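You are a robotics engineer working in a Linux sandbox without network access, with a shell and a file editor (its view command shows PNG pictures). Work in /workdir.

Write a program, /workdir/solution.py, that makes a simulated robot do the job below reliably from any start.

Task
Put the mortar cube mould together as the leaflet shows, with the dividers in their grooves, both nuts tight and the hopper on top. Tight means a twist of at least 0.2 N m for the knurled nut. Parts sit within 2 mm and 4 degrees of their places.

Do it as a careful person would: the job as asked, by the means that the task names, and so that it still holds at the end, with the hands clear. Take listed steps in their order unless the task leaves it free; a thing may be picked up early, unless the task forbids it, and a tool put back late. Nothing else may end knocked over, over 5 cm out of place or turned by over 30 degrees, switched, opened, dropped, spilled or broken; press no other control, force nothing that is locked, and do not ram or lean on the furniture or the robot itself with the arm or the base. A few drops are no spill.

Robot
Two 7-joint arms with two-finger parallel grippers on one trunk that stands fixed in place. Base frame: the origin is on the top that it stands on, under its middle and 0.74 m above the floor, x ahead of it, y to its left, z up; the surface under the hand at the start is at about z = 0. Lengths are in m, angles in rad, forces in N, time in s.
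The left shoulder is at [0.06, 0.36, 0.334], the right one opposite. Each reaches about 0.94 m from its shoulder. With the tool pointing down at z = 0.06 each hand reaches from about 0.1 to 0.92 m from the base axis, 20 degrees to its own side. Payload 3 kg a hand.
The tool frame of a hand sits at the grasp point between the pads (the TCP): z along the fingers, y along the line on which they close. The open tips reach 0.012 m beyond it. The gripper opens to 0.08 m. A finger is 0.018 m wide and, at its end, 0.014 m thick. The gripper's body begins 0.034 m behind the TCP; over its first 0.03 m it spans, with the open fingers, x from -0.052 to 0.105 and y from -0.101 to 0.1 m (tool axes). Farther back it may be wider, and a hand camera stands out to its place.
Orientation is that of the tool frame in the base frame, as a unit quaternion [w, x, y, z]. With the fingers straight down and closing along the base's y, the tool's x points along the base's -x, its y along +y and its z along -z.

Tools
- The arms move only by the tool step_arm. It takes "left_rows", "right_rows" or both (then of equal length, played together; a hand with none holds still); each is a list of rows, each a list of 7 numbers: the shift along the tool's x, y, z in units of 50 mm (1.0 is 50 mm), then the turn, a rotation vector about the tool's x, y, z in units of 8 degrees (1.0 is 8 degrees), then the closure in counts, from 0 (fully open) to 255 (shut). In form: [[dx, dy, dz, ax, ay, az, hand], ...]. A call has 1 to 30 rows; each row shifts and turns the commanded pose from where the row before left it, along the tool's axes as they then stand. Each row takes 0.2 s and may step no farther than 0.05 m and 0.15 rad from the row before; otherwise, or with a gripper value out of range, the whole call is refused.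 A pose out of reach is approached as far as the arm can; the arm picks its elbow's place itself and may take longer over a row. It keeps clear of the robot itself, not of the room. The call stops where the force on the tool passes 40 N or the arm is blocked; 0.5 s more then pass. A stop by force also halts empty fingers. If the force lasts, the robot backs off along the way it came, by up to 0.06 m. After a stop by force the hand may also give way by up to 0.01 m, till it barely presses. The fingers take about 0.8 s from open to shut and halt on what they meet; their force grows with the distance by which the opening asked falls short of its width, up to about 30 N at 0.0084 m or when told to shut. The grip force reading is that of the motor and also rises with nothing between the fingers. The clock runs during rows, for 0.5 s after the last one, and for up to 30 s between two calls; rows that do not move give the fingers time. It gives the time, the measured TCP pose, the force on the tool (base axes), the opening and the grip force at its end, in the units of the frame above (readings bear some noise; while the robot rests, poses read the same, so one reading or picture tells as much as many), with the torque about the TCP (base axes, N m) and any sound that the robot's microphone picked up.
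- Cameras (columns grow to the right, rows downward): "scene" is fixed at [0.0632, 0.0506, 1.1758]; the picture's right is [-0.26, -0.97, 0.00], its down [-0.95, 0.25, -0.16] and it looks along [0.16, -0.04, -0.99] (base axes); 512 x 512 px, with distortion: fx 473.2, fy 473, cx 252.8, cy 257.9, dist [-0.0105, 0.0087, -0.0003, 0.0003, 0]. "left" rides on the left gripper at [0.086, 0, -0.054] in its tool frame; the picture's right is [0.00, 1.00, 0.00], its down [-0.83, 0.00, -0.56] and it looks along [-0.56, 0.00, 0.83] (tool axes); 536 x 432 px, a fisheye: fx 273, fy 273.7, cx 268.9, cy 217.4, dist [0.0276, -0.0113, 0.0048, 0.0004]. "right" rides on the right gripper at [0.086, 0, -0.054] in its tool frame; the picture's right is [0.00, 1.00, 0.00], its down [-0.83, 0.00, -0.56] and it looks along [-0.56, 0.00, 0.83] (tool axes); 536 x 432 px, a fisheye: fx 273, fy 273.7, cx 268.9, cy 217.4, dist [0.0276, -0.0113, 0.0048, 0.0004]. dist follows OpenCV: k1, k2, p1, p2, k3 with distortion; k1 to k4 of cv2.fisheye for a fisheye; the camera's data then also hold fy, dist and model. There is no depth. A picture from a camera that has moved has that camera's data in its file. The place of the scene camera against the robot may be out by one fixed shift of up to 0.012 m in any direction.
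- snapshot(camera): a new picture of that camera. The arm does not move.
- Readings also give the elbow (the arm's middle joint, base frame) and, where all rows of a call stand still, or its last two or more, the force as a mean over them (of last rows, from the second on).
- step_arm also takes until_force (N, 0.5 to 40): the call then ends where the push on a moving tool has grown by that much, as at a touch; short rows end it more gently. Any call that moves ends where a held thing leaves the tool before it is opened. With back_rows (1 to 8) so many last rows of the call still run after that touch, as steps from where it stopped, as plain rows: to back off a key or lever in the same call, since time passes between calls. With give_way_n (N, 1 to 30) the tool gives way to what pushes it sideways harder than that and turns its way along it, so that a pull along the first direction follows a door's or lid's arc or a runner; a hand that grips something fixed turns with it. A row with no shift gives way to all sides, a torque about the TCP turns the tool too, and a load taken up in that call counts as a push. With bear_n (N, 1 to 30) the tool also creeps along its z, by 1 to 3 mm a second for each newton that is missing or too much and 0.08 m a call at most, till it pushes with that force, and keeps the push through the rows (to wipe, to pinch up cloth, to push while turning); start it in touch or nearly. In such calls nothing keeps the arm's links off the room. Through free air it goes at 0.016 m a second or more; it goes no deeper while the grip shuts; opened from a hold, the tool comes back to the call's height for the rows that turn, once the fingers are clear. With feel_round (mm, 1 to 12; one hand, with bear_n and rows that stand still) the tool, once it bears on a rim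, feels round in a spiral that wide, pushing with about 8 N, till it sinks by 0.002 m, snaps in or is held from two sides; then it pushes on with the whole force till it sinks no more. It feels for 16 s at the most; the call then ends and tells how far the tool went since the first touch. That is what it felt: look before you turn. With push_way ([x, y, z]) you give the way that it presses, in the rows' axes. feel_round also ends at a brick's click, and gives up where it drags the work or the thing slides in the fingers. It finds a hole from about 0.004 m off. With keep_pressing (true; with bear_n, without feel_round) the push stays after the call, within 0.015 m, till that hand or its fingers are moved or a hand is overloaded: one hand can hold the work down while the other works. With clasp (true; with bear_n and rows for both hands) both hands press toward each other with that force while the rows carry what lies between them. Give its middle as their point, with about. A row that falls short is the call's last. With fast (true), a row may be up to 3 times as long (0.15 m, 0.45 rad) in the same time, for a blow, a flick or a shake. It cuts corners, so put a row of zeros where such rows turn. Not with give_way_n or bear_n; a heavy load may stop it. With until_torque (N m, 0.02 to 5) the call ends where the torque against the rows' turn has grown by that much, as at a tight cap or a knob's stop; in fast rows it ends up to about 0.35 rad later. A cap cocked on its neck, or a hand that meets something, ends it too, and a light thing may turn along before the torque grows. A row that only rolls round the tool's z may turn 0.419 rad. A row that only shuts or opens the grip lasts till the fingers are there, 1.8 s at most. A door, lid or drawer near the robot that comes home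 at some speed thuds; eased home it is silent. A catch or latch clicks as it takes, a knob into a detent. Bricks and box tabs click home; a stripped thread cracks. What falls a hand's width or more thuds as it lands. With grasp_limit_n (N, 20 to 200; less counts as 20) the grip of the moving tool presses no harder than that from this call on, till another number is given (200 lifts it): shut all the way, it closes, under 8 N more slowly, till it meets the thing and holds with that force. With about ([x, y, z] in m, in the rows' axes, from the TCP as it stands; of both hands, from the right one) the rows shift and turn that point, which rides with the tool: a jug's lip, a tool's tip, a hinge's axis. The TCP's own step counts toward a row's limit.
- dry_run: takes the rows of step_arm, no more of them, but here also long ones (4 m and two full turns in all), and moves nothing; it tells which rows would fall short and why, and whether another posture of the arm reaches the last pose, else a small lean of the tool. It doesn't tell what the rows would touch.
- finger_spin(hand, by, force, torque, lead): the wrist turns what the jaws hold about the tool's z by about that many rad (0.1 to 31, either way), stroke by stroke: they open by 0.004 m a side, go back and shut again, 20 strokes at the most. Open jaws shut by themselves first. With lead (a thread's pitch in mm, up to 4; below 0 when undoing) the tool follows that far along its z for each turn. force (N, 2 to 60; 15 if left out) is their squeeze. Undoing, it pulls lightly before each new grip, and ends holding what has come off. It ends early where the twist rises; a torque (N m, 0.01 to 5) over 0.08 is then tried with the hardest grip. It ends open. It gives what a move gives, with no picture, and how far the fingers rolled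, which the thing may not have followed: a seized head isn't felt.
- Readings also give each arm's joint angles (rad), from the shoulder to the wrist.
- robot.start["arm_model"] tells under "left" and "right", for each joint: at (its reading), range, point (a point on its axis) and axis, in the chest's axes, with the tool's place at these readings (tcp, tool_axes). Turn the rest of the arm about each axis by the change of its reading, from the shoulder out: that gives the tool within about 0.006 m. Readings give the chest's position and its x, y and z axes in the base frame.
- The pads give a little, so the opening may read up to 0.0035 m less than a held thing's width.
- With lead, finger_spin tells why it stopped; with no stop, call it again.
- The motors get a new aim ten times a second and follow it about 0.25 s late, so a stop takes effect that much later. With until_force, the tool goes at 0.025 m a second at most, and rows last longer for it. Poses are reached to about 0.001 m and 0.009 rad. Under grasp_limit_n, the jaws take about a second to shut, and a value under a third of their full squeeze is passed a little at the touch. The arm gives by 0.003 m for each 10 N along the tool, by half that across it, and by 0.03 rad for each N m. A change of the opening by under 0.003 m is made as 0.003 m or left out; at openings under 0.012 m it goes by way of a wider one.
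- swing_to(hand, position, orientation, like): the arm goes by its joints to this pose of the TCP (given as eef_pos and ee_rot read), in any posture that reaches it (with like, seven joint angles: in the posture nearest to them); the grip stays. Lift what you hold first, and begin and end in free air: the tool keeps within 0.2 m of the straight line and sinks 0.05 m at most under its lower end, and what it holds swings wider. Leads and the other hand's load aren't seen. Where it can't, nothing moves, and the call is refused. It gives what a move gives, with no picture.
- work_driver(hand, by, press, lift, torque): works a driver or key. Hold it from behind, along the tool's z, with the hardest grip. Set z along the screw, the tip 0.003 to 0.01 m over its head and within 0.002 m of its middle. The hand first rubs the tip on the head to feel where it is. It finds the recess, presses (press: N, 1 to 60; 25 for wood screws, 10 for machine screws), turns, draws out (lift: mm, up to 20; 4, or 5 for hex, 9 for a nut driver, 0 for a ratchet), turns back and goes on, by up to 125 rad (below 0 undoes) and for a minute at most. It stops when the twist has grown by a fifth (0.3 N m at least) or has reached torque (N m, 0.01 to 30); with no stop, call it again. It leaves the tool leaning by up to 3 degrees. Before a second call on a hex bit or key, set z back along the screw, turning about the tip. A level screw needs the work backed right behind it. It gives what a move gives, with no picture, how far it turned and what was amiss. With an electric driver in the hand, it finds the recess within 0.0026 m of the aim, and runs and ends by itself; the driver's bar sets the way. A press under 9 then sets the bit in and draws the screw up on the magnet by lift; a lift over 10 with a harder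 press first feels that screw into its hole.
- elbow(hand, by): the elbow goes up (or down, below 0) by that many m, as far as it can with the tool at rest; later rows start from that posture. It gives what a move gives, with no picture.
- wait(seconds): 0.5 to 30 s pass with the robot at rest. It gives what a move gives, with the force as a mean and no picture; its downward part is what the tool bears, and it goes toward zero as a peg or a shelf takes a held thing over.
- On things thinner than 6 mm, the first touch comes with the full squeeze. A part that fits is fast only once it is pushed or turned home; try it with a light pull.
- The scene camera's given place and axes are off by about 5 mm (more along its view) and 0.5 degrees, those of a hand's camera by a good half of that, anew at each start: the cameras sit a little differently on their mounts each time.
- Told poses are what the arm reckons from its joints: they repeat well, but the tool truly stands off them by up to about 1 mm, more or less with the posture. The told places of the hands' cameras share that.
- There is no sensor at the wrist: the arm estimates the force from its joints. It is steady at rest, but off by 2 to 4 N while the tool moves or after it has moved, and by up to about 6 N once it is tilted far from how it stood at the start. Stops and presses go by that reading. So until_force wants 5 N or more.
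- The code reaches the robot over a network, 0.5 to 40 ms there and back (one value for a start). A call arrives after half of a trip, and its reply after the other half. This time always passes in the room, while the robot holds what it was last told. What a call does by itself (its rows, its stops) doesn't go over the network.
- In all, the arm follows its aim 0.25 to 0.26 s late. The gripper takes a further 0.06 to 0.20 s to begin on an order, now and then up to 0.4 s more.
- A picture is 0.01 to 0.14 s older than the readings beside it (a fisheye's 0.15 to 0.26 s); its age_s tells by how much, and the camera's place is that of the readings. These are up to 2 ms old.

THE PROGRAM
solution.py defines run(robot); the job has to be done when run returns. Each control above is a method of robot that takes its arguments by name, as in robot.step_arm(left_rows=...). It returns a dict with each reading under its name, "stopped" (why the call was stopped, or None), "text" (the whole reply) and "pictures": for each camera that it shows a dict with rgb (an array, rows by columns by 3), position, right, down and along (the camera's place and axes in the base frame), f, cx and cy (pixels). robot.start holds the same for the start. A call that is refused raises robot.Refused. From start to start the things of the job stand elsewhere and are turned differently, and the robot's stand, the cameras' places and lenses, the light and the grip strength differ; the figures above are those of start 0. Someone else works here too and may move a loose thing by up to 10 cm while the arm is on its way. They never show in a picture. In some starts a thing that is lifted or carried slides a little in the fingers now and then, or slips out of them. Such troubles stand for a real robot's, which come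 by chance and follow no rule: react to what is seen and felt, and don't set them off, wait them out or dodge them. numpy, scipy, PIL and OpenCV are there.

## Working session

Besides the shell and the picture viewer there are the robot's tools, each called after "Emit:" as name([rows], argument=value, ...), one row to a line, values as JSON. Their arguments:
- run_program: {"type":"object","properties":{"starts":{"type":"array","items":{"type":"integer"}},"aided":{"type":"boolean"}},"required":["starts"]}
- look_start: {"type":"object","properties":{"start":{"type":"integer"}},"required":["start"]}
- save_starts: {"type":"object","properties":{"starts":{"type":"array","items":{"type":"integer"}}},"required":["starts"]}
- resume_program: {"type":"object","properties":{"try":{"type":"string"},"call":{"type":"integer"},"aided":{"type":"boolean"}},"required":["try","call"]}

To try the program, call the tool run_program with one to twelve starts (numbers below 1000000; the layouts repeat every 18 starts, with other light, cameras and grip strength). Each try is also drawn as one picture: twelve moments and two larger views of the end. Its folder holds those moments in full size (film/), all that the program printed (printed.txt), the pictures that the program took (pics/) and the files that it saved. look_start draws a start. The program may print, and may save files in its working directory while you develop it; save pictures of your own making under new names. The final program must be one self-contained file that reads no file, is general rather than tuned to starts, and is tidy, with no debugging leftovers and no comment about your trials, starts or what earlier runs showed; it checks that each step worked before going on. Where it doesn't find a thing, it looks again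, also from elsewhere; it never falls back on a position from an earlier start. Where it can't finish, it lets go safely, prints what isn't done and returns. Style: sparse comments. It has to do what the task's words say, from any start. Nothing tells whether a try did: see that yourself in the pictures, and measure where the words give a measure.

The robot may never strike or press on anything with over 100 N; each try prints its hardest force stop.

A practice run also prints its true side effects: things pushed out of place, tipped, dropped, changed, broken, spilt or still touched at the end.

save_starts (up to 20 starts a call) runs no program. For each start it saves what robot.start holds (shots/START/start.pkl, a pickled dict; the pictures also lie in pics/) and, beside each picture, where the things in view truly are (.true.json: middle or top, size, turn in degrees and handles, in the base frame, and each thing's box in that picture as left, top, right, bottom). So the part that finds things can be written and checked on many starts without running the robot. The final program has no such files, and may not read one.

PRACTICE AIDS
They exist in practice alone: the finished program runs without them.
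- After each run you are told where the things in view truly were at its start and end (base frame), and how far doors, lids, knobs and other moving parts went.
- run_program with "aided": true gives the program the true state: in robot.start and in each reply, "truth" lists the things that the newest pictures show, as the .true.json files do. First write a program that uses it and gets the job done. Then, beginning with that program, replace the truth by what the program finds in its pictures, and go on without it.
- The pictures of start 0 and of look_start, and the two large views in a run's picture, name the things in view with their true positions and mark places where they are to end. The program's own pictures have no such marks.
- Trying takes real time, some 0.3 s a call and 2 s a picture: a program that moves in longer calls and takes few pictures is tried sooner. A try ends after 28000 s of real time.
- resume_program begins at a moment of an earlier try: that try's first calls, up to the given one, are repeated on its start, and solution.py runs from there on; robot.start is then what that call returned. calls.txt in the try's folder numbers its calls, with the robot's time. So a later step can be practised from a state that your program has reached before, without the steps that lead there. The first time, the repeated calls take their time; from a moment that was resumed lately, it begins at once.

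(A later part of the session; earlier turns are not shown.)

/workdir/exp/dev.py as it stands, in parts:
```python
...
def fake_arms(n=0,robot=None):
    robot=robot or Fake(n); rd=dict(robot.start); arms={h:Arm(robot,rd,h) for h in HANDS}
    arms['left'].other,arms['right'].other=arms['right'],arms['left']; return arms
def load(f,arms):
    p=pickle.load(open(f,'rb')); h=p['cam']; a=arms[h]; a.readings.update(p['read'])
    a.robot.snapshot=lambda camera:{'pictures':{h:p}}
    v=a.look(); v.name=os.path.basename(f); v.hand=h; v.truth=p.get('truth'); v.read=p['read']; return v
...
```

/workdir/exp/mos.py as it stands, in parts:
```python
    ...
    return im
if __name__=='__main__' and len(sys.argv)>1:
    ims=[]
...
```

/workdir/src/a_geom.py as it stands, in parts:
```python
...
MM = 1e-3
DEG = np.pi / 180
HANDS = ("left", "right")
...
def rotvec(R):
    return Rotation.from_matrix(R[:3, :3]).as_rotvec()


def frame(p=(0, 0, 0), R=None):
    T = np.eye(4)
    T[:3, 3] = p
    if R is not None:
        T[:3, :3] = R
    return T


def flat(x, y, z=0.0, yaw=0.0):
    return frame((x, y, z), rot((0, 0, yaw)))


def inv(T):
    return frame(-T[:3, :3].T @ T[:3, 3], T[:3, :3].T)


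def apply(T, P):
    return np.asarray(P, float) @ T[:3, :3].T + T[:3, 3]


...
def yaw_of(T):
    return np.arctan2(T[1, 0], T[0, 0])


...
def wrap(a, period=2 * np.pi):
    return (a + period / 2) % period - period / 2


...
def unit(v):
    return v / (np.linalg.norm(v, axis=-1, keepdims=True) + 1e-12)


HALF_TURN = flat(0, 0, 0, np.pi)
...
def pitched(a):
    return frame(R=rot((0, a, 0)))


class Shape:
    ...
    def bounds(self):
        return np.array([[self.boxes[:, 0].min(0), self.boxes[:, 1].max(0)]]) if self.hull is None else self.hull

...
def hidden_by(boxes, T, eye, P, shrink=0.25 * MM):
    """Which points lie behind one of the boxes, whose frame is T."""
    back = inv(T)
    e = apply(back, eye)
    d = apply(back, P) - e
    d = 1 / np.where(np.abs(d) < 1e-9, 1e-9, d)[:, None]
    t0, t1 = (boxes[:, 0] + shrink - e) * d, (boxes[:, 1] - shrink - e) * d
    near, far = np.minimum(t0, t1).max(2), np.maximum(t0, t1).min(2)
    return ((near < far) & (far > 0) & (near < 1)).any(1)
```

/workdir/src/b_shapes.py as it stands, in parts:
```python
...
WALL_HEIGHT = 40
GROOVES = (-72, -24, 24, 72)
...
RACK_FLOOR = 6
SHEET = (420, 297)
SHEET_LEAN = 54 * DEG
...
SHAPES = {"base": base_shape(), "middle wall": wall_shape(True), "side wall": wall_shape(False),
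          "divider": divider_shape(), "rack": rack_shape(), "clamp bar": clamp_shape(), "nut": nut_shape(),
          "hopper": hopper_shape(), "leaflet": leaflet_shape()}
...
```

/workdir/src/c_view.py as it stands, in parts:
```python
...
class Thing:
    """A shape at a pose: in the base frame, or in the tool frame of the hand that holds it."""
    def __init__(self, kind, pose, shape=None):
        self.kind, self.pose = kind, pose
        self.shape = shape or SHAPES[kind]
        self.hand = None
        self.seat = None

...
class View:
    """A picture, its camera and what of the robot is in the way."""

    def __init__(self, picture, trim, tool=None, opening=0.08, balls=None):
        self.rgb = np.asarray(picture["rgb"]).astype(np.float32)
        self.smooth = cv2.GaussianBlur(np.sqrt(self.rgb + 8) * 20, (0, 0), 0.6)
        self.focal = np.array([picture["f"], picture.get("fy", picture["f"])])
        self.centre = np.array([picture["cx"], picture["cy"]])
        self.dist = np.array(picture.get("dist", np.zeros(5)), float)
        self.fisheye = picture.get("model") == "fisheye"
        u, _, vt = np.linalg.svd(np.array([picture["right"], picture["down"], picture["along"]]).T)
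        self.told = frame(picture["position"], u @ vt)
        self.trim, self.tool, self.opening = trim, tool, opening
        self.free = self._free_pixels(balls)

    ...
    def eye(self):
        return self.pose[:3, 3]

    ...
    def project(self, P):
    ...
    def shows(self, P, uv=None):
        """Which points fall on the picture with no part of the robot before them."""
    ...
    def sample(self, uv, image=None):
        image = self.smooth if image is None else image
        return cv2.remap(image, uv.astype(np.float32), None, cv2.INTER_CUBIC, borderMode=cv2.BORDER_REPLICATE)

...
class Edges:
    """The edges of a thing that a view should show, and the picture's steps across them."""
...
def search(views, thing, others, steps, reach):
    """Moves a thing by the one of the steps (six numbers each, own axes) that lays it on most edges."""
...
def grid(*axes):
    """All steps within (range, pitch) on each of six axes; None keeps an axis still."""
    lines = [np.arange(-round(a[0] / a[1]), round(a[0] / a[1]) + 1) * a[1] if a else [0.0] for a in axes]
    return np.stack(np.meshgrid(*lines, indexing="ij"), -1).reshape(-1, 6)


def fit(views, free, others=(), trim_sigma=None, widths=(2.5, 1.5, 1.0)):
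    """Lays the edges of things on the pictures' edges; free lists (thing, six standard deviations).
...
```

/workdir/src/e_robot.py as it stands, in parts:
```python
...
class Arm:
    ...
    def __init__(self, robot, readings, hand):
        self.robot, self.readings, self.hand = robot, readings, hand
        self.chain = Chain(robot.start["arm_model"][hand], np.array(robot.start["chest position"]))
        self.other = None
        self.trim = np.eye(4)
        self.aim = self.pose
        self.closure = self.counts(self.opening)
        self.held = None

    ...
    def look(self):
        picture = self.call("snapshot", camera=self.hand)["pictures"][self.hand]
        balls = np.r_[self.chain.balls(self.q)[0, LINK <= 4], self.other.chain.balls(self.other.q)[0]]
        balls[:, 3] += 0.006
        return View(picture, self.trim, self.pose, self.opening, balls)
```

View /workdir/tmp/m.png

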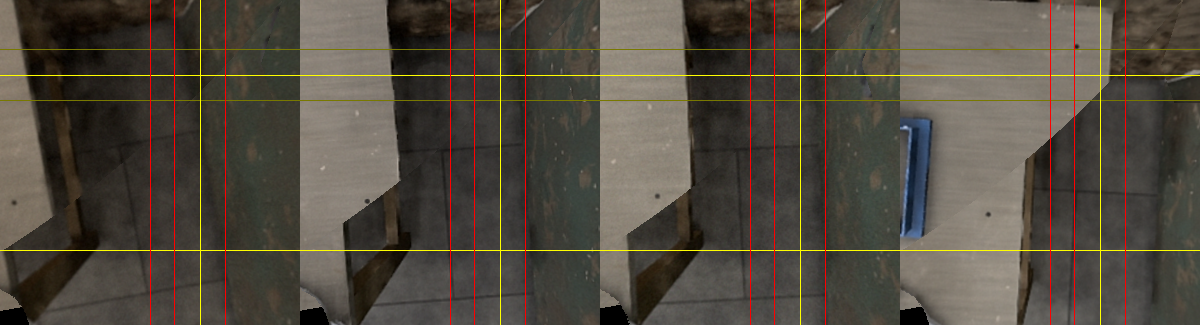

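```bash
cd /workdir && python - <<'E'
import json
t=json.load(open('/workdir/shots/0/pics/000_scene.true.json')) if __import__('os').path.exists('/workdir/shots/0/pics/000_scene.true.json') else None
import glob; print(glob.glob('/workdir/shots/0/*'),glob.glob('/workdir/shots/0/pics/*')); print(json.dumps(t)[:900])
E
cat tmp/lst.py
```

```text
['/workdir/shots/0/start.pkl', '/workdir/shots/0/pics'] ['/workdir/shots/0/pics/000_scene.png', '/workdir/shots/0/pics/000_left.json', '/workdir/shots/0/pics/000_left.png', '/workdir/shots/0/pics/000_scene.json', '/workdir/shots/0/pics/000_scene.true.json', '/workdir/shots/0/pics/000_right.true.json', '/workdir/shots/0/pics/000_right.png', '/workdir/shots/0/pics/000_left.true.json', '/workdir/shots/0/pics/000_right.json']
{"time_s": 0.0, "things": [{"name": "mould base", "centre": [0.359, 0.008, 0.038], "size": [0.24, 0.15, 0.076], "yaw": -97.0, "tilt": 0, "foot_top_z": [0.0, 0.076], "box": [186, 178, 288, 248]}, {"name": "mould middle wall", "centre": [0.254, 0.052, 0.02], "size": [0.218, 0.014, 0.04], "yaw": -98.0, "tilt": 0, "foot_top_z": [0.0, 0.04], "box": [185, 246, 274, 264]}, {"name": "mould side wall", "centre": [0.205, 0.033, 0.02], "size": [0.218, 0.014, 0.04], "yaw": -106.0, "tilt": 0, "foot_top_z": [0.0, 0.04], "box": [197, 269, 288, 278]}, {"name": "mould side wall", "centre": [0.127, -0.229, 0.02], "size": [0.218, 0.014, 0.04], "yaw": -12.0, "tilt": 0, "foot_top_z": [0.0, 0.04], "box": [346, 231, 362, 322]}, {"name": "mould divider", "centre": [0.486, 0.323, 0.026], "size": [0.008, 0.045, 0.04], "yaw": -97.0, "tilt": 0, "foot_top_z": [0.006, 0.046], "box": [98, 184, 106, 206]}, {"name": "mo
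import json,pickle,sys
for s in range(18):
    T={}
    for c in ['scene','left','right']:
        for t in json.load(open(f'shots/{s}/pics/000_{c}.true.json'))['things']:
            T[(t['name'],tuple(t['centre']))]=t
    d=pickle.load(open(f'shots/{s}/start.pkl','rb'))
    print('==',s,'L',d['left_eef_pos'],'R',d['right_eef_pos'],'chest',d['chest position'],d['chest axes'][0],'cam',d['pictures']['scene']['position'], 'sh',d['arm_model']['left']['point'][0])
    out=[]
    for k,t in sorted(T.items()):
        out.append(f"{t['name'].replace('mould ','')[:6]}({t['centre'][0]:.2f},{t['centre'][1]:.2f},{t['yaw']:.0f})")
    print(' '.join(out))
sizes=set()
for s in range(18):
    for c in ['scene','left','right']:
        for t in json.load(open(f'shots/{s}/pics/000_{c}.true.json'))['things']:
            sizes.add((t['name'],tuple(t['size']),tuple(t['foot_top_z']),tuple(sorted(t.keys()))))
for z in sorted(sizes): print(z)
```

```bash
cd /workdir && cat >> exp/dev.py <<'E'
import json
KIND={'mould base':'base','mould middle wall':'middle wall','mould side wall':'side wall','mould divider':'divider','clamp bar':'clamp bar','filling hopper':'hopper','knurled nut':'nut'}
def things_from(lst):
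    out={}
    for t in lst:
        k=KIND[t['name']]; yaw=t['yaw']+(90 if k in('divider','clamp bar') else 0)
        out[(k,tuple(t['centre']))]=Thing(k,flat(*t['centre'][:2],t['foot_top_z'][0],yaw*DEG))
    return list(out.values())
def truth_of(n):
    return things_from([t for c in ('scene','left','right') for t in json.load(open(f'/workdir/shots/{n%18}/pics/000_{c}.true.json'))['things']])
def rundir(n): return f'/workdir/runs/00{5 if n<6 else 6}_start{n}'
def views_of(n):
    arms=fake_arms(n); return [load(f,arms) for f in sorted(glob.glob(rundir(n)+'/s*.pkl'))]
E
cat > tmp/col.py <<'E'
exec(open('/workdir/exp/dev.py').read())
PT={'base':[(40,30,15),(-40,-30,15),(0,0,15)],'middle wall':[(0,0,40),(48,0,40)],'side wall':[(0,0,40),(48,0,40)],'divider':[(0,0,40)],'clamp bar':[(35,0,18),(-35,0,18)],'hopper':[(0,58,10),(0,-58,10)],'nut':[(8,0,17),(-8,0,17)]}
rows={k:[] for k in list(PT)+['rack','table']}; tabs=[]
for n in range(18):
    T=truth_of(n)
    for v in views_of(n):
        X,Y=np.meshgrid(np.arange(0.1,.45,.01),np.arange(-.45,.55,.01)); P=np.c_[X.ravel(),Y.ravel(),0*X.ravel()]
        uv=v.project(P); ok=v.shows(P,uv); c=v.sample(uv[ok][None],v.rgb)[0]; tab=np.median(c,0); tabs.append((n,v.hand=='left',v.eye[2],*tab))
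        if v.eye[2]<.3: continue
        for x in c[::15]: rows['table'].append((0,*np.log((x+4)/(tab+4))))
        for t in T:
            for k,pts in [(t.kind,PT[t.kind])]+([('rack',[(0,19,12),(0,-19,12)])] if t.kind=='divider' else []):
                P=apply(t.pose,np.array(pts)*MM); uv=v.project(P); ok=v.shows(P,uv)
                for p,u,o in zip(P,uv,ok):
                    ang=np.arctan2(np.hypot(*(p-v.eye)[:2]),(v.eye-p)[2])/DEG
                    if o and ang<45: rows[k].append((ang,*np.log((v.sample(u[None,None],v.rgb)[0,0].clip(0)+4)/(tab+4))))
tabs=np.array(tabs); print(tabs[:14]); print('table range',tabs[:,3:].min(0),tabs[:,3:].max(0))
for k,r in rows.items():
    r=np.array(r); L=r[:,1:].mean(1); rg=r[:,1]-r[:,2]; gb=r[:,2]-r[:,3]
    print(f'{k:12}',len(r),'L',np.percentile(L,[3,20,50,80,97]),'r-g',np.percentile(rg,[3,20,50,80,97]),'g-b',np.percentile(gb,[3,20,50,80,97]))
r=np.array(rows['side wall']+rows['middle wall'])
for a in range(0,45,9): m=(r[:,0]>=a)&(r[:,0]<a+9); print(a,np.percentile(r[m,1:].mean(1),[3,20,50,80,97]))
E
python tmp/col.py
```

```text
[[  0.     1.     0.43 117.24 108.8   97.65]
 [  0.     1.     0.42 122.45 113.27 101.91]
 [  0.     1.     0.42 115.71 108.39  99.77]
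 [  0.     1.     0.43 102.59  95.23  87.08]
 [  0.     1.     0.25 132.11 123.25 112.96]
 [  0.     1.     0.25 106.21 100.28  94.08]
 [  0.     1.     0.25 114.01 107.74  98.46]
 [  0.     0.     0.43 107.56 100.18  86.56]
 [  0.     0.     0.42 125.   118.72 103.25]
 [  0.     0.     0.42 124.31 118.06 102.87]
 [  0.     0.     0.43 129.76 121.91 106.44]
 [  0.     0.     0.25 110.84 104.3   91.4 ]
 [  0.     0.     0.25 126.65 119.1  104.97]
 [  0.     0.     0.25 113.35 107.04  94.61]]
table range [62.22 60.66 59.4 ] [144.9  137.17 121.1 ]
base         214 L [-0.21 -0.07  0.07  0.17  0.35] r-g [-0.1  -0.08 -0.07 -0.05 -0.04] g-b [-0.15 -0.13 -0.12 -0.1  -0.07]
middle wall  81 L [0.29 0.52 0.67 0.73 0.77] r-g [-0.11 -0.1  -0.09 -0.08 -0.06] g-b [-0.14 -0.14 -0.13 -0.12 -0.1 ]
side wall    150 L [0.01 0.46 0.62 0.7  0.79] r-g [-0.11 -0.1  -0.09 -0.08 -0.06] g-b [-0.15 -0.14 -0.13 -0.12 -0.09]
divider      514 L [-0.82 -0.22  0.24  0.47  0.59] r-g [0.04 0.09 0.11 0.14 0.31] g-b [0.21 0.37 0.44 0.5  1.07]
clamp bar    230 L [-0.35 -0.23 -0.12 -0.02  0.06] r-g [0.51 0.55 0.61 0.73 0.85] g-b [-0.1  -0.07 -0.05 -0.02  0.03]
hopper       120 L [-1.03 -0.75 -0.57 -0.34 -0.09] r-g [-0.6  -0.47 -0.36 -0.29 -0.12] g-b [-0.52 -0.48 -0.42 -0.35 -0.17]
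nut          105 L [-0.33  0.1   0.37  0.48  0.58] r-g [0.06 0.08 0.1  0.12 0.17] g-b [0.28 0.4  0.47 0.51 0.6 ]
rack         1163 L [-0.91 -0.62 -0.43  0.08  0.54] r-g [0.06 0.1  0.13 0.16 0.31] g-b [0.13 0.18 0.25 0.45 1.09]
table        19193 L [nan nan nan nan nan] r-g [nan nan nan nan nan] g-b [nan nan nan nan nan]
0 [0.55 0.62 0.65 0.7  0.74]
9 [0.55 0.66 0.7  0.74 0.78]
18 [0.42 0.57 0.69 0.72 0.75]
27 [0.37 0.5  0.59 0.67 0.76]
36 [-0.16  0.32  0.49  0.69  0.81]/workdir/tmp/col.py:10: RuntimeWarning: invalid value encountered in log
  for x in c[::15]: rows['table'].append((0,*np.log((x+4)/(tab+4))))
```

```bash
cd /workdir && python - <<'E'
import re
s=open('src/c_view.py').read()
s=s.replace('''    def __init__(self, picture, trim, tool=None, opening=0.08, balls=None):
''','''    def __init__(self, picture, trim, bench, tool, opening, balls):
''').replace("self.trim, self.tool, self.opening = trim, tool, opening","self.trim, self.bench, self.tool, self.opening = trim, bench, tool, opening")
open('src/c_view.py','w').write(s)
s=open('src/e_robot.py').read()
s=s.replace("        self.trim = np.eye(4)\n","        self.trim, self.bench = np.eye(4), np.full(3, 110.0)\n").replace("View(picture, self.trim, self.pose","View(picture, self.trim, self.bench, self.pose")
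open('src/e_robot.py','w').write(s)
E
cat > src/c_viewfind.py <<'E'


# ---------------------------------------------------------------- finding things by colour and outline

def ramp(x, zero, one):
    return np.clip((x - zero) / (one - zero), 0, 1)


def shade(name, colour):
    """How well colours fit a material; they come as logarithms against the bench's colour."""
    light, red, yellow = colour.mean(-1), colour[..., 0] - colour[..., 1], colour[..., 1] - colour[..., 2]
    blue = ramp(-red - yellow, 0.3, 0.6)
    return {"red": ramp(red - 0.5 * np.maximum(yellow, 0), 0.15, 0.4),
            "blue": blue,
            "brass": ramp(yellow, 0.15, 0.35) * ramp(light, -0.7, 0.1),
            "wood": ramp(yellow, 0.06, 0.18),
            "steel": ramp(-red - yellow, 0.05, 0.16) * (1 - blue) * ramp(light, -0.9, -0.5),
            "white": ramp(light, 0.15, 0.5) * ramp(yellow + red, 0.15, 0.0) * (1 - blue)}[name]


# Seen from above: material, height, half sizes of the patch and of its hole, width of the band round it (mm).
LOOKS = {"leaflet": ("white", 8, (12, 208), None, 14), "base": ("steel", 15, (119, 74), None, 12),
         "hopper": ("blue", 14, (83, 65), (64, 43), 12), "rack": ("wood", 18, (30, 78), None, 12),
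         "middle wall": ("white", 40, (109, 7), None, 10), "side wall": ("white", 40, (109, 7), None, 10),
         "clamp bar": ("red", 18, (68, 10), None, 10), "nut": ("brass", 17, (11, 11), None, 12),
         "divider": ("brass", 46, (22, 4), None, 9)}
CELL = 3 * MM


def behind_sheet(leaflet, eye, P):
    back = inv(leaflet.pose @ pitched(-SHEET_LEAN))
    e, p = apply(back, eye), apply(back, P)
    hit = e + (p - e) * (e[2] / np.maximum(e[2] - p[:, 2], 1e-6))[:, None]
    return (p[:, 2] < 0) & (np.abs(hit[:, 1]) < SHEET[0] * MM / 2) & (hit[:, 0] > 0) & (hit[:, 0] < SHEET[1] * MM)


def overhead(views, xs, ys, z, leaflet=None):
    """The colours on a level grid, each from the views that look most steeply at it; and where they are known."""
    P = np.stack(np.broadcast_arrays(xs[None], ys[:, None], z), -1).reshape(-1, 3)
    colour, weight = np.zeros((len(P), 3)), np.zeros(len(P))
    for view in views:
        steep = unit(view.eye - P)[:, 2]
        i = np.flatnonzero(steep > 0.55)
        if leaflet:
            i = i[~behind_sheet(leaflet, view.eye, P[i])]
        uv = view.project(P[i])
        ok = view.shows(P[i], uv)
        i, uv = i[ok], np.rint(uv[ok]).astype(int)
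        w = steep[i] ** 16 / view.eye[2] ** 2
        colour[i] += w[:, None] * np.log((view.rgb[uv[:, 1], uv[:, 0]] + 4) / (view.bench + 4))
        weight[i] += w
    shape = len(ys), len(xs)
    return (colour / (weight[:, None] + 1e-12)).reshape(*shape, 3), (weight > 0).reshape(shape)


def patches(views, look, area, leaflet=None, count=12, period=np.pi):
    """Places (score, x, y, yaw) within the area where a patch stands out from the band round it."""
    material, height, half, hole, band = look
    size = int((np.hypot(*half) + band) * MM / CELL) + 2
    (x0, x1), (y0, y1) = area
    xs, ys = np.arange(x0 - size * CELL, x1 + size * CELL, CELL), np.arange(y0 - size * CELL, y1 + size * CELL, CELL)
    colour, known = overhead(views, xs, ys, height * MM, leaflet)
    value, known = (shade(material, colour) * known).astype(np.float32), known.astype(np.float32)
    u, v = np.meshgrid(*[np.arange(-size, size + 1) * CELL / MM] * 2)
    best, best_yaw = np.zeros(value.shape), np.zeros(value.shape)
    for yaw in np.linspace(-period / 2, period / 2, int(period * max(half) / 7) + 1, endpoint=False):
        a, b = u * np.cos(yaw) + v * np.sin(yaw), v * np.cos(yaw) - u * np.sin(yaw)
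        out = np.maximum(np.abs(a) - half[0], np.abs(b) - half[1])
        if hole:
            out = np.maximum(out, -np.maximum(np.abs(a) - hole[0], np.abs(b) - hole[1]))
        inside, around = ramp(out, 1.5, -1.5) * (out > -20), ramp(out, 0, 3) * (out < band)
        if look is LOOKS["leaflet"]:
            around = around * (a < half[0])
        elif half[0] > 4 * half[1]:
            around = around * np.where(np.abs(b) < half[1], 3, 1)
        inside, around = inside / inside.sum(), around / around.sum()
        score = cv2.filter2D(value, -1, inside - around, borderType=cv2.BORDER_CONSTANT)
        best_yaw[score > best] = yaw
        best = np.maximum(best, score)
    best[:size], best[-size:], best[:, :size], best[:, -size:] = 0, 0, 0, 0
    rows, columns = np.nonzero((best >= cv2.dilate(best, np.ones((9, 9)))) & (best > 0.15))
    order = np.argsort(-best[rows, columns])[:count]
    return [(best[i, j], xs[j], ys[i], best_yaw[i, j]) for i, j in zip(rows[order], columns[order])]


def bench_colour(views):
    x, y = np.meshgrid(np.arange(0.1, 0.45, 0.01), np.arange(-0.45, 0.5, 0.01))
    P = np.c_[x.ravel(), y.ravel(), np.zeros(x.size)]
    seen = [view.project(P)[view.shows(P)].astype(int) for view in views]
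    return np.median(np.concatenate([view.rgb[uv[:, 1], uv[:, 0]] for view, uv in zip(views, seen)]), 0)
E
cat > exp/t_find.py <<'E'
exec(open('/workdir/exp/dev.py').read())
AREA=((-.12,.78),(-.75,.9))
N={'leaflet':1,'base':1,'hopper':1,'rack':2,'side wall':3,'clamp bar':2,'nut':2,'divider':8}
for n in map(int,sys.argv[1:]):
    vs=[v for v in views_of(n) if v.eye[2]>.3]; T=truth_of(n); t0=time.time()
    for h in HANDS:
        m=[v for v in vs if v.hand==h]; m[0].bench[:]=bench_colour(m)
    leaf=None; line=f'{n}: '
    for k,c in N.items():
        ps=patches(vs,LOOKS[k],AREA,leaf,count=c+2,period=1.4 if k=='leaflet' else np.pi)
        if k=='leaflet':
            leaf=Thing(k,flat(*ps[0][1:3],0,ps[0][3])@frame((-.012,0,0))); line+=f'({ps[0][1]:.2f},{ps[0][2]:.2f},{ps[0][3]/DEG:.0f})'
        line+=f' {k[:4]}:'
        for s,x,y,a in ps:
            d=[np.hypot(*(t.xy-(x,y))) for t in T if t.kind.endswith(k[-4:])]
            line+=f' {s*100:.0f}'+(f'[{min(d)*1e3:.0f}]' if d and min(d)<.03 else '')
    print(line,f'{time.time()-t0:.0f}s')
E
(python exp/t_find.py 0 1 2 3 4 5 6 7 8 > tmp/o1 & python exp/t_find.py 9 10 11 12 13 14 15 16 17 > tmp/o2; wait; cat tmp/o1 tmp/o2)
```

```text
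0: (0.59,0.02,-11) leaf: 49 46 46 base: 91[1] 49 48 hopp: 84[2] 38[28] 38 rack: 84 76 59 55 side: 83[1] 79[2] 78[4] 54 54 clam: 89[2] 73[2] nut: 90[2] 88 43 41 divi: 75[4] 73[1] 73[2] 72[1] 71[3] 67[0] 66[2] 64[4] 40 38 18s
1: (0.56,0.01,-4) leaf: 52 47 46 base: 89[0] 38 38 hopp: 72[1] 36 36[29] rack: 72 66 48 45 side: 82[1] 80[8] 79[1] 70 55 clam: 91[4] 88[8] nut: 85[1] 81 46 38 divi: 82[1] 80[3] 75[4] 74[2] 72[6] 68[2] 67[7] 63[1] 42 36[24] 18s
2: (0.69,0.04,11) leaf: 44 42 41 base: 82[1] 39 38 hopp: 77[6] 33 33 rack: 78 77 47 46 side: 85[3] 80[6] 78[2] 54 49 clam: 89[3] 87[4] 43 26[28] nut: 88[3] 83 43 38 divi: 81[4] 75[7] 75[4] 74[5] 72[4] 71[1] 67[6] 58[3] 39 39 18s
3: (0.58,0.02,-8) leaf: 47 46 43 base: 89[3] 41 40 hopp: 77[2] 37[28] 33 rack: 85 78 55 53 side: 87[3] 86[3] 85[2] 58 58 clam: 89[3] 87[4] nut: 85 82[1] 35 35 divi: 79[2] 78[5] 78[2] 74[4] 74[4] 72[5] 71[4] 68[4] 41 38 20s
4: (0.47,0.35,11) leaf: 48 48 45 base: 91[4] 39 38 hopp: 84[4] 37 37 rack: 89 88 55 45 side: 86[3] 76[3] 76[6] 62 61 clam: 91[4] 90[3] 35 nut: 87[5] 86 44 40 divi: 79[4] 78[3] 71[4] 70[2] 68[2] 68[4] 66[3] 66[2] 43 39 17s
5: (0.58,0.08,10) leaf: 48 39 39 base: 86[1] 50 40 hopp: 82[2] 42[29] 41 rack: 85 82 46 44 side: 83[2] 82[4] 78[2] 54 53 clam: 91[3] 69[4] nut: 87 86[4] 42 39 divi: 78[3] 76[3] 75[4] 74[4] 72[3] 68[2] 68[2] 66[4] 41 38[25] 17s
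6: (0.60,0.08,-2) leaf: 50 48 43 base: 89[2] 42 34 hopp: 69[5] 35 35 rack: 85 69 50 50 side: 84[1] 80[3] 76[2] 50 50 clam: 88[3] 72[1] nut: 87 83[2] 53 49 divi: 80[4] 78[5] 77[4] 73[3] 72[4] 72[1] 69[5] 67[4] 41 35 15s
7: (0.57,0.04,6) leaf: 54 45 45 base: 92[4] 46 38 hopp: 78[1] 38 37[25] rack: 88 85 40 39 side: 81[7] 81[8] 79[4] 62 52 clam: 88[6] 84[9] 26 20 nut: 85 83[7] 48 47 divi: 84[7] 82[6] 80[5] 80[6] 71[4] 69[4] 56[6] 53[6] 38 38 19s
8: (0.56,0.14,10) leaf: 58 50 49 base: 85[4] 38 37 hopp: 80[6] 43[29] 43[29] rack: 82 75 50 45 side: 78[4] 77[4] 75[4] 61 55 clam: 88[2] 87[3] 15 nut: 90 86[3] 49 44 divi: 75[4] 73[5] 72[5] 71[4] 71[4] 67[4] 67[2] 66[6] 40 40 18s
9: (0.55,-0.09,0) leaf: 50 46 45 base: 89[3] 50 49 hopp: 76[6] 31 31 rack: 86 68 40 39 side: 84[3] 82[3] 80[2] 62 49 clam: 88[1] 85[1] nut: 87 84[1] 38 37 divi: 71[1] 70[2] 69[2] 67[4] 66[1] 65[5] 65[5] 64[3] 41 32 17s
10: (0.57,0.03,6) leaf: 45 45 43 base: 90[2] 41 39 hopp: 74[1] 36[26] 33 rack: 86 73 47 40 side: 83[4] 79[4] 77[1] 56 55 clam: 89[3] 86[2] nut: 88[3] 88 46 44 divi: 80[5] 80[3] 79[2] 75[3] 72[7] 72[3] 70[6] 61[1] 39 33 17s
11: (0.57,-0.02,10) leaf: 42 38 37 base: 87[5] 50 43 hopp: 72[8] 31[29] 29 rack: 88 81 36 35 side: 78[7] 77[4] 71[8] 67 64 clam: 89[5] 88[2] 51 24 nut: 87 85[3] 49 46 divi: 82[3] 79[2] 78[3] 77[4] 66[8] 64[6] 52[7] 51[8] 37 37 19s
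12: (0.69,0.22,8) leaf: 42 40 36 base: 90[5] 52 48 hopp: 74[1] 37[29] 36 rack: 79 76 49 44 side: 86[4] 85[1] 83[3] 49 49 clam: 88[3] 87[9] 22 18 nut: 90[9] 82 52 48 divi: 82[4] 75[3] 70[1] 69[9] 68[9] 66[6] 65[9] 61[9] 41 34 20s
13: (0.73,-0.12,8) leaf: 45 40 35 base: 90[2] 46 42 hopp: 71[4] 30 23 rack: 87 83 47 45 side: 86[3] 84[2] 72[5] 48 48 clam: 91[3] 87[2] 47 46 nut: 87[2] 85 43 41 divi: 83[3] 82[2] 73[2] 69[4] 69[3] 68[4] 67[3] 66[2] 43 42 19s
14: (0.73,0.07,-15) leaf: 46 44 40 base: 87[3] 44 38 hopp: 87[1] 40 37[23] rack: 90 79 57 57 side: 88[3] 80[3] 70[5] 63 54 clam: 85[2] 72[6] 17 16 nut: 87[1] 59 46 46 divi: 84[4] 83[4] 82[4] 81[4] 78[3] 73[1] 70[4] 70[1] 53 43 18s
15: (0.69,0.16,2) leaf: 39 35 34 base: 91[2] 44 39 hopp: 73[5] 35 32 rack: 89 88 45 43 side: 87[3] 82[2] 76[4] 55 55 clam: 87[3] 87[1] 23 21 nut: 89[3] 79 43 41 divi: 77[5] 76[1] 73[2] 70[1] 68[5] 68[1] 67[2] 64[3] 49 41 19s
16: (0.59,-0.03,-13) leaf: 44 40 38 base: 87[5] 49 39 hopp: 82[6] 39[27] 38 rack: 88 82 47 46 side: 85[5] 78[6] 76[3] 66 63 clam: 93[4] 87[6] 18 18 nut: 87[5] 81 46 45 divi: 84[4] 77[4] 77[0] 76[4] 76[1] 75[5] 71[4] 71[1] 40 40 18s
17: (0.62,-0.16,17) leaf: 43 39 38 base: 91[4] 39 38 hopp: 73[6] 37[25] 37 rack: 89 79 49 49 side: 80[1] 78[5] 75[6] 57 57 clam: 93[4] 81[7] 49 45 nut: 88[6] 88 57 43 divi: 82[4] 81[5] 79[4] 78[7] 76[5] 76[8] 76[5] 69[4] 46 43 16s
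```

```bash
cd /workdir && python -m cProfile -s tottime exp/t_find.py 0 | head -24 | cut -c1-150; python -c "
import cv2,numpy as np; print(cv2.__version__,np.__version__,cv2.getNumThreads())"; nproc
```

```text
0: (0.59,0.02,-11) leaf: 49 46 46 base: 91[1] 49 48 hopp: 84[2] 38[28] 38 rack: 84 76 59 55 side: 83[1] 79[2] 78[4] 54 54 clam: 89[2] 73[2] nut: 90[2]
         571003 function calls (556384 primitive calls) in 10.441 seconds

   Ordered by: internal time

   ncalls  tottime  percall  cumtime  percall filename:lineno(function)
     1660    3.745    0.002    3.745    0.002 {method 'reduce' of 'numpy.ufunc' objects}
      265    2.556    0.010    2.556    0.010 {filter2D}
       72    1.534    0.021    5.057    0.070 a_geom.py:150(hidden_by)
        8    0.733    0.092    6.835    0.854 c_viewfind.py:37(overhead)
        8    0.248    0.031    9.743    1.218 c_viewfind.py:56(patches)
       94    0.230    0.002    0.291    0.003 c_view.py:68(project)
      364    0.156    0.000    0.156    0.000 a_geom.py:40(apply)
       72    0.135    0.002    5.224    0.073 c_view.py:82(shows)
       56    0.132    0.002    0.198    0.004 c_viewfind.py:30(behind_sheet)
      650    0.079    0.000    0.312    0.000 _linalg.py:2623(norm)
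      356    0.074    0.000    0.385    0.001 a_geom.py:77(unit)
    64/61    0.059    0.001    0.063    0.001 {built-in method _imp.create_dynamic}
      363    0.047    0.000    0.047    0.000 {built-in method marshal.loads}
       14    0.041    0.003    0.066    0.005 c_view.py:52(_free_pixels)
       14    0.024    0.002    0.111    0.008 c_view.py:32(__init__)
      748    0.024    0.000    0.024    0.000 _methods.py:98(_clip)
      602    0.020    0.000    0.038    0.000 c_viewfind.py:5(ramp)
      363    0.019    0.000    0.067    0.000 <frozen importlib._bootstrap_external>:779(_compile_bytecode)
4.12.0 2.3.5 2
2
```

```bash
cd /workdir && python - <<'E'
s=open('src/a_geom.py').read()
a=s.index('    back = inv(T)\n    e = apply(back, eye)')
s=s[:a]+'''    back = inv(T)
    e = apply(back, eye)
    d = (apply(back, P) - e).T
    d = (1 / np.where(np.abs(d) < 1e-9, 1e-9, d)).astype(np.float32)
    low, high = (boxes[:, 0] + shrink - e).astype(np.float32), (boxes[:, 1] - shrink - e).astype(np.float32)
    near, far = 0, 1
    for k in range(3):
        t0, t1 = low[:, k, None] * d[k], high[:, k, None] * d[k]
        near, far = np.maximum(near, np.minimum(t0, t1)), np.minimum(far, np.maximum(t0, t1))
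    return (near < far).any(0)
'''
open('src/a_geom.py','w').write(s)
s=open('src/c_viewfind.py').read()
s=s.replace('''    u, v = np.meshgrid(*[''','''    if look is LOOKS["leaflet"]:
        value = cv2.morphologyEx(value, cv2.MORPH_CLOSE, np.ones((9, 45), np.uint8).T)
    u, v = np.meshgrid(*[''')
s=s.replace("inside - around, borderType","(inside - around).astype(np.float32), borderType")
s=s.replace('"leaflet": ("white", 8, (12, 208), None, 14)','"leaflet": ("white", 8, (12, 208), None, 24)')
open('src/c_viewfind.py','w').write(s)
E
sed -i "s/^N=.*/N={'leaflet':1}/" exp/t_find.py; python exp/t_find.py $(seq 0 17)
```

```text
0: (0.59,0.02,-11) leaf: 78 39 38 1s
1: (0.56,0.01,-4) leaf: 88 50 41 1s
2: (0.57,0.04,10) leaf: 74 56 43 1s
3: (0.58,0.02,-8) leaf: 73 35 33 1s
4: (0.48,0.35,11) leaf: 86 52 48 1s
5: (0.58,0.08,10) leaf: 83 48 48 1s
6: (0.50,0.08,-4) leaf: 85 48 48 1s
7: (0.57,0.04,6) leaf: 88 61 56 1s
8: (0.56,0.14,10) leaf: 87 51 50 1s
9: (0.55,-0.09,0) leaf: 85 56 55 1s
10: (0.57,0.03,6) leaf: 77 37 37 1s
11: (0.58,-0.02,10) leaf: 73 33 32 1s
12: (0.57,0.21,6) leaf: 73 35 35 1s
13: (0.60,-0.15,8) leaf: 70 46 46 1s
14: (0.59,0.02,-10) leaf: 75 33 33 1s
15: (0.57,0.15,2) leaf: 61 47 32 1s
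16: (0.59,-0.03,-13) leaf: 67 54 54 1s
17: (0.62,-0.16,17) leaf: 68 36 35 1s
```

```bash
cd /workdir && cat >> src/c_viewfind.py <<'E'


KIT = {"leaflet": 1, "base": 1, "hopper": 1, "rack": 2, "side wall": 3, "clamp bar": 2, "nut": 2, "divider": 8}
BENCH = ((-0.14, 0.8), (-0.8, 0.92))
ON_BENCH = np.array([6 * MM, 6 * MM, 0, 0, 0, 4 * DEG])
TRIM = np.array([3 * MM] * 3 + [0.35 * DEG] * 3)


def steepest(views, thing, count):
    """The views that show a thing best."""
    def worth(view):
        sight = view.eye - thing.pose[:3, 3]
        corners = apply(thing.pose, thing.shape.points[::len(thing.shape.points) // 20 + 1])
        return view.shows(corners).mean() * unit(sight)[2] ** 3 / np.linalg.norm(sight)
    return [v for w, v in sorted(((worth(v), v) for v in views), key=lambda pair: -pair[0])[:count] if w > 0]


def lay_on(views, thing, others, span=8 * MM, turn=4 * DEG):
    """Finds the exact place of a thing that stands level and is known roughly."""
    if not views:
        return
    size = np.abs(thing.shape.bounds()[..., :2]).max()
    pixel = min(np.linalg.norm(v.eye - thing.pose[:3, 3]) / v.focal[0] for v in views)
    turn = 0 if thing.kind == "nut" else turn
    while span > 1.5 * pixel:
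        pitch = max(0.7 * pixel, span / 8)
        steps = grid((span, pitch), (span, pitch), None, None, None, (turn, max(pitch / size, turn / 8)) if turn else None)
        search(views, thing, others, steps, min(40, (span + turn * size) / pixel + 3))
        span, turn = span / 3, turn / 3
    fit(views, [(thing, ON_BENCH * (1, 1, 1, 1, 1, turn > 0))], others)


def tell_wall(views, wall, others):
    """Settles which faces of a wall are grooved, and turns its frame so that +y is one; returns how surely."""
    scores = []
    for pose in (wall.pose, wall.pose @ HALF_TURN):
        depth = np.zeros(2)
        for view in views:
            for k, places in enumerate((GROOVES, (-88, -48, 0, 48, 88))):
                P = apply(pose, np.array([(x, y, WALL_HEIGHT) for x in places for y in (5.3, 0)]) * MM)
                if view.shows(P).all():
                    grey = view.sample(view.project(P)[None])[0].mean(1)
                    depth[k] += np.mean(grey[1::2] - grey[::2]) / len(views)
        scores.append(depth[0] - depth[1])
    return scores
E
cat > exp/t_cal.py <<'E'
exec(open('/workdir/exp/dev.py').read())
def scene_of(n,spin=True):
    allv=views_of(n); vs=[v for v in allv if v.eye[2]>.3]
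    for h in HANDS:
        m=[v for v in vs if v.hand==h]; m[0].bench[:]=bench_colour(m)
    things=[]; leaf=None
    for k,c in KIT.items():
        ps=patches(vs,LOOKS[k],BENCH,leaf,count=c,period=1.4 if k=='leaflet' else np.pi)
        for s,x,y,a in ps:
            t=Thing(k,flat(x,y,RACK_FLOOR*MM*(k=='divider'),a)); things.append(t)
            if k=='leaflet': t.pose=t.pose@frame((-.012,0,0)); leaf=t
            if k=='side wall': t.shape=SHAPES['middle wall']
    for t in things: lay_on(steepest(vs,t,1),t,things,span=(.025 if t.kind=='leaflet' else .008))
    return allv,things
def err(things,T):
    e=[]
    for t in things:
        c=[u for u in T if u.kind[-4:]==t.kind[-4:] and np.hypot(*(u.xy-t.xy))<.02]
        if c: e.append([*(t.xy-c[0].xy)*1e3,0 if t.kind=='nut' else wrap(yaw_of(t.pose)-yaw_of(c[0].pose),np.pi)/DEG])
    return np.array(e)
if __name__=='__main__':
  for n in map(int,sys.argv[1:]):
    t0=time.time(); allv,things=scene_of(n); T=truth_of(n); e=err(things,T)
    print(n,len(e),'first',np.abs(e).max(0),f'{time.time()-t0:.0f}s')
    out={}
    for h in HANDS:
        vs=[v for v in allv if v.hand==h]
        mine=[Thing(t.kind,t.pose,t.shape) for t in things]
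        free=[(t,ON_BENCH*(1,1,1,1,1,t.kind!='nut')) for t in mine if t.kind!='leaflet']
        for w in ((4,3),(2.5,1.5,1,1)): C=fit(vs,free,mine,TRIM,w)
        tr=vs[0].trim; e=err([t for t in mine if sum(len(Edges(v,t,mine))>10 for v in vs)>2],T)
        print('  ',h,'trim',tr[:3,3]*1e3,rotvec(tr)/DEG,'sd',np.sqrt(np.diag(C)[-6:])/([MM]*3+[DEG]*3),len(e),'mean',e.mean(0),'max',np.abs(e-e.mean(0)).max(0),f'{time.time()-t0:.0f}s')
        out[h]=tr.copy()
    for t in things: lay_on(steepest(allv,t,3),t,things,span=.004,turn=2*DEG)
    e=err(things,T); print('   final mean',e.mean(0),'max',np.abs(e).max(0),'walls',[np.round(tell_wall(steepest(allv,t,3),t,things),0) for t in things if 'wall' in t.kind])
    pickle.dump((out,[(t.kind,t.pose) for t in things]),open(f'/workdir/tmp/scene{n}.pkl','wb'))
E
export OMP_NUM_THREADS=1; (python exp/t_cal.py 0 1 2 > tmp/o1 & python exp/t_cal.py 4 7 12 > tmp/o2; wait; cat tmp/o1 tmp/o2)
```

```text
0 16 first [6.7  3.61 2.57] 6s
   left trim [ 0.75 -0.2  -2.11] [-0.1   0.07 -0.12] sd [0.15 0.18 0.14 0.03 0.03 0.02] 16 mean [ 0.38 -0.91  0.08] max [1.22 0.8  0.84] 9s
   right trim [-0.82  0.09 -4.87] [-0.16 -0.17  0.16] sd [0.16 0.15 0.13 0.03 0.03 0.02] 15 mean [ 0.17 -0.61  0.22] max [0.61 1.67 2.12] 12s
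   final mean [-0.12 -0.71 -0.04] max [5.35 1.39 0.75] walls [array([ -0., 122.]), array([85., 86.]), array([42.,  1.])]
1 16 first [6.57 5.22 1.76] 6s
   left trim [  1.72   0.6  -11.31] [-0.14 -0.32  0.01] sd [0.22 0.22 0.15 0.04 0.03 0.03] 15 mean [ 0.88 -1.95 -0.29] max [3.55 6.52 1.35] 9s
   right trim [-1.94  0.55 -1.67] [-0.1   0.16 -0.04] sd [0.2  0.19 0.14 0.04 0.03 0.02] 16 mean [ 0.55  0.27 -0.  ] max [1.13 1.45 0.57] 11s
   final mean [ 1.55 -0.26 -0.03] max [7.93 3.1  1.12] walls [array([50., 62.]), array([-7., 56.]), array([43., -1.])]
2 16 first [7.56 2.63 1.72] 6s
   left trim [-0.38 -2.25 -1.55] [ 0.   -0.15  0.26] sd [0.19 0.19 0.14 0.03 0.03 0.02] 15 mean [-1.55 -0.34 -0.09] max [9.01 1.93 1.74] 9s
   right trim [ 0.75  3.67 -5.2 ] [-0.25  0.34 -0.1 ] sd [0.19 0.19 0.15 0.03 0.03 0.03] 13 mean [-0.18  0.1  -0.05] max [0.68 0.6  0.5 ] 12s
   final mean [-0.49 -0.16 -0.02] max [9.58 1.06 0.84] walls [array([95.,  2.]), array([68., -1.]), array([76., 72.])]
4 16 first [2.02 4.86 5.37] 6s
   left trim [-1.1  -0.05  1.12] [-0.1  -0.12  0.09] sd [0.15 0.2  0.16 0.04 0.03 0.03] 11 mean [0.27 0.25 0.89] max [ 1.81  2.11 12.94] 9s
   right trim [-2.63 -0.52  3.78] [-0.24 -0.04  0.04] sd [0.18 0.2  0.24 0.04 0.03 0.03] 8 mean [-0.66 -0.19  0.13] max [1.36 0.85 0.49] 11s
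   final mean [ 0.55  0.69 -0.21] max [2.31 2.79 1.4 ] walls [array([ 0., 42.]), array([62., 51.]), array([-1., 16.])]
7 16 first [6.78 7.37 4.55] 6s
   left trim [ 3.89  2.93 -0.33] [0.13 0.08 0.34] sd [0.17 0.17 0.14 0.03 0.03 0.02] 13 mean [-0.55  0.39 -0.15] max [ 3.27 12.35  2.42] 8s
   right trim [1.93 0.83 6.16] [-0.25 -0.   -0.7 ] sd [0.18 0.23 0.19 0.04 0.03 0.03] 16 mean [-0.59 -1.46  0.83] max [ 8.47 12.68  0.83] 11s
   final mean [-0.57 -1.92  0.31] max [6.92 8.87 2.31] walls [array([36., -5.]), array([81., 80.]), array([10., 10.])]
12 16 first [6.18 7.54 3.29] 6s
   left trim [ 1.86  3.5  -1.44] [0.37 0.01 0.1 ] sd [0.18 0.23 0.19 0.05 0.03 0.03] 15 mean [ 0.83 -1.07  0.  ] max [5.14 1.74 0.74] 9s
   right trim [ 1.21  1.16 -4.09] [-0.12 -0.15  0.06] sd [0.16 0.18 0.19 0.04 0.03 0.03] 11 mean [ 0.43 -1.35 -0.26] max [4.03 4.42 0.45] 11s
   final mean [ 1.63 -1.55  0.  ] max [5.96 5.65 0.96] walls [array([ 1., 32.]), array([91., 59.]), array([ 2., 60.])]
```

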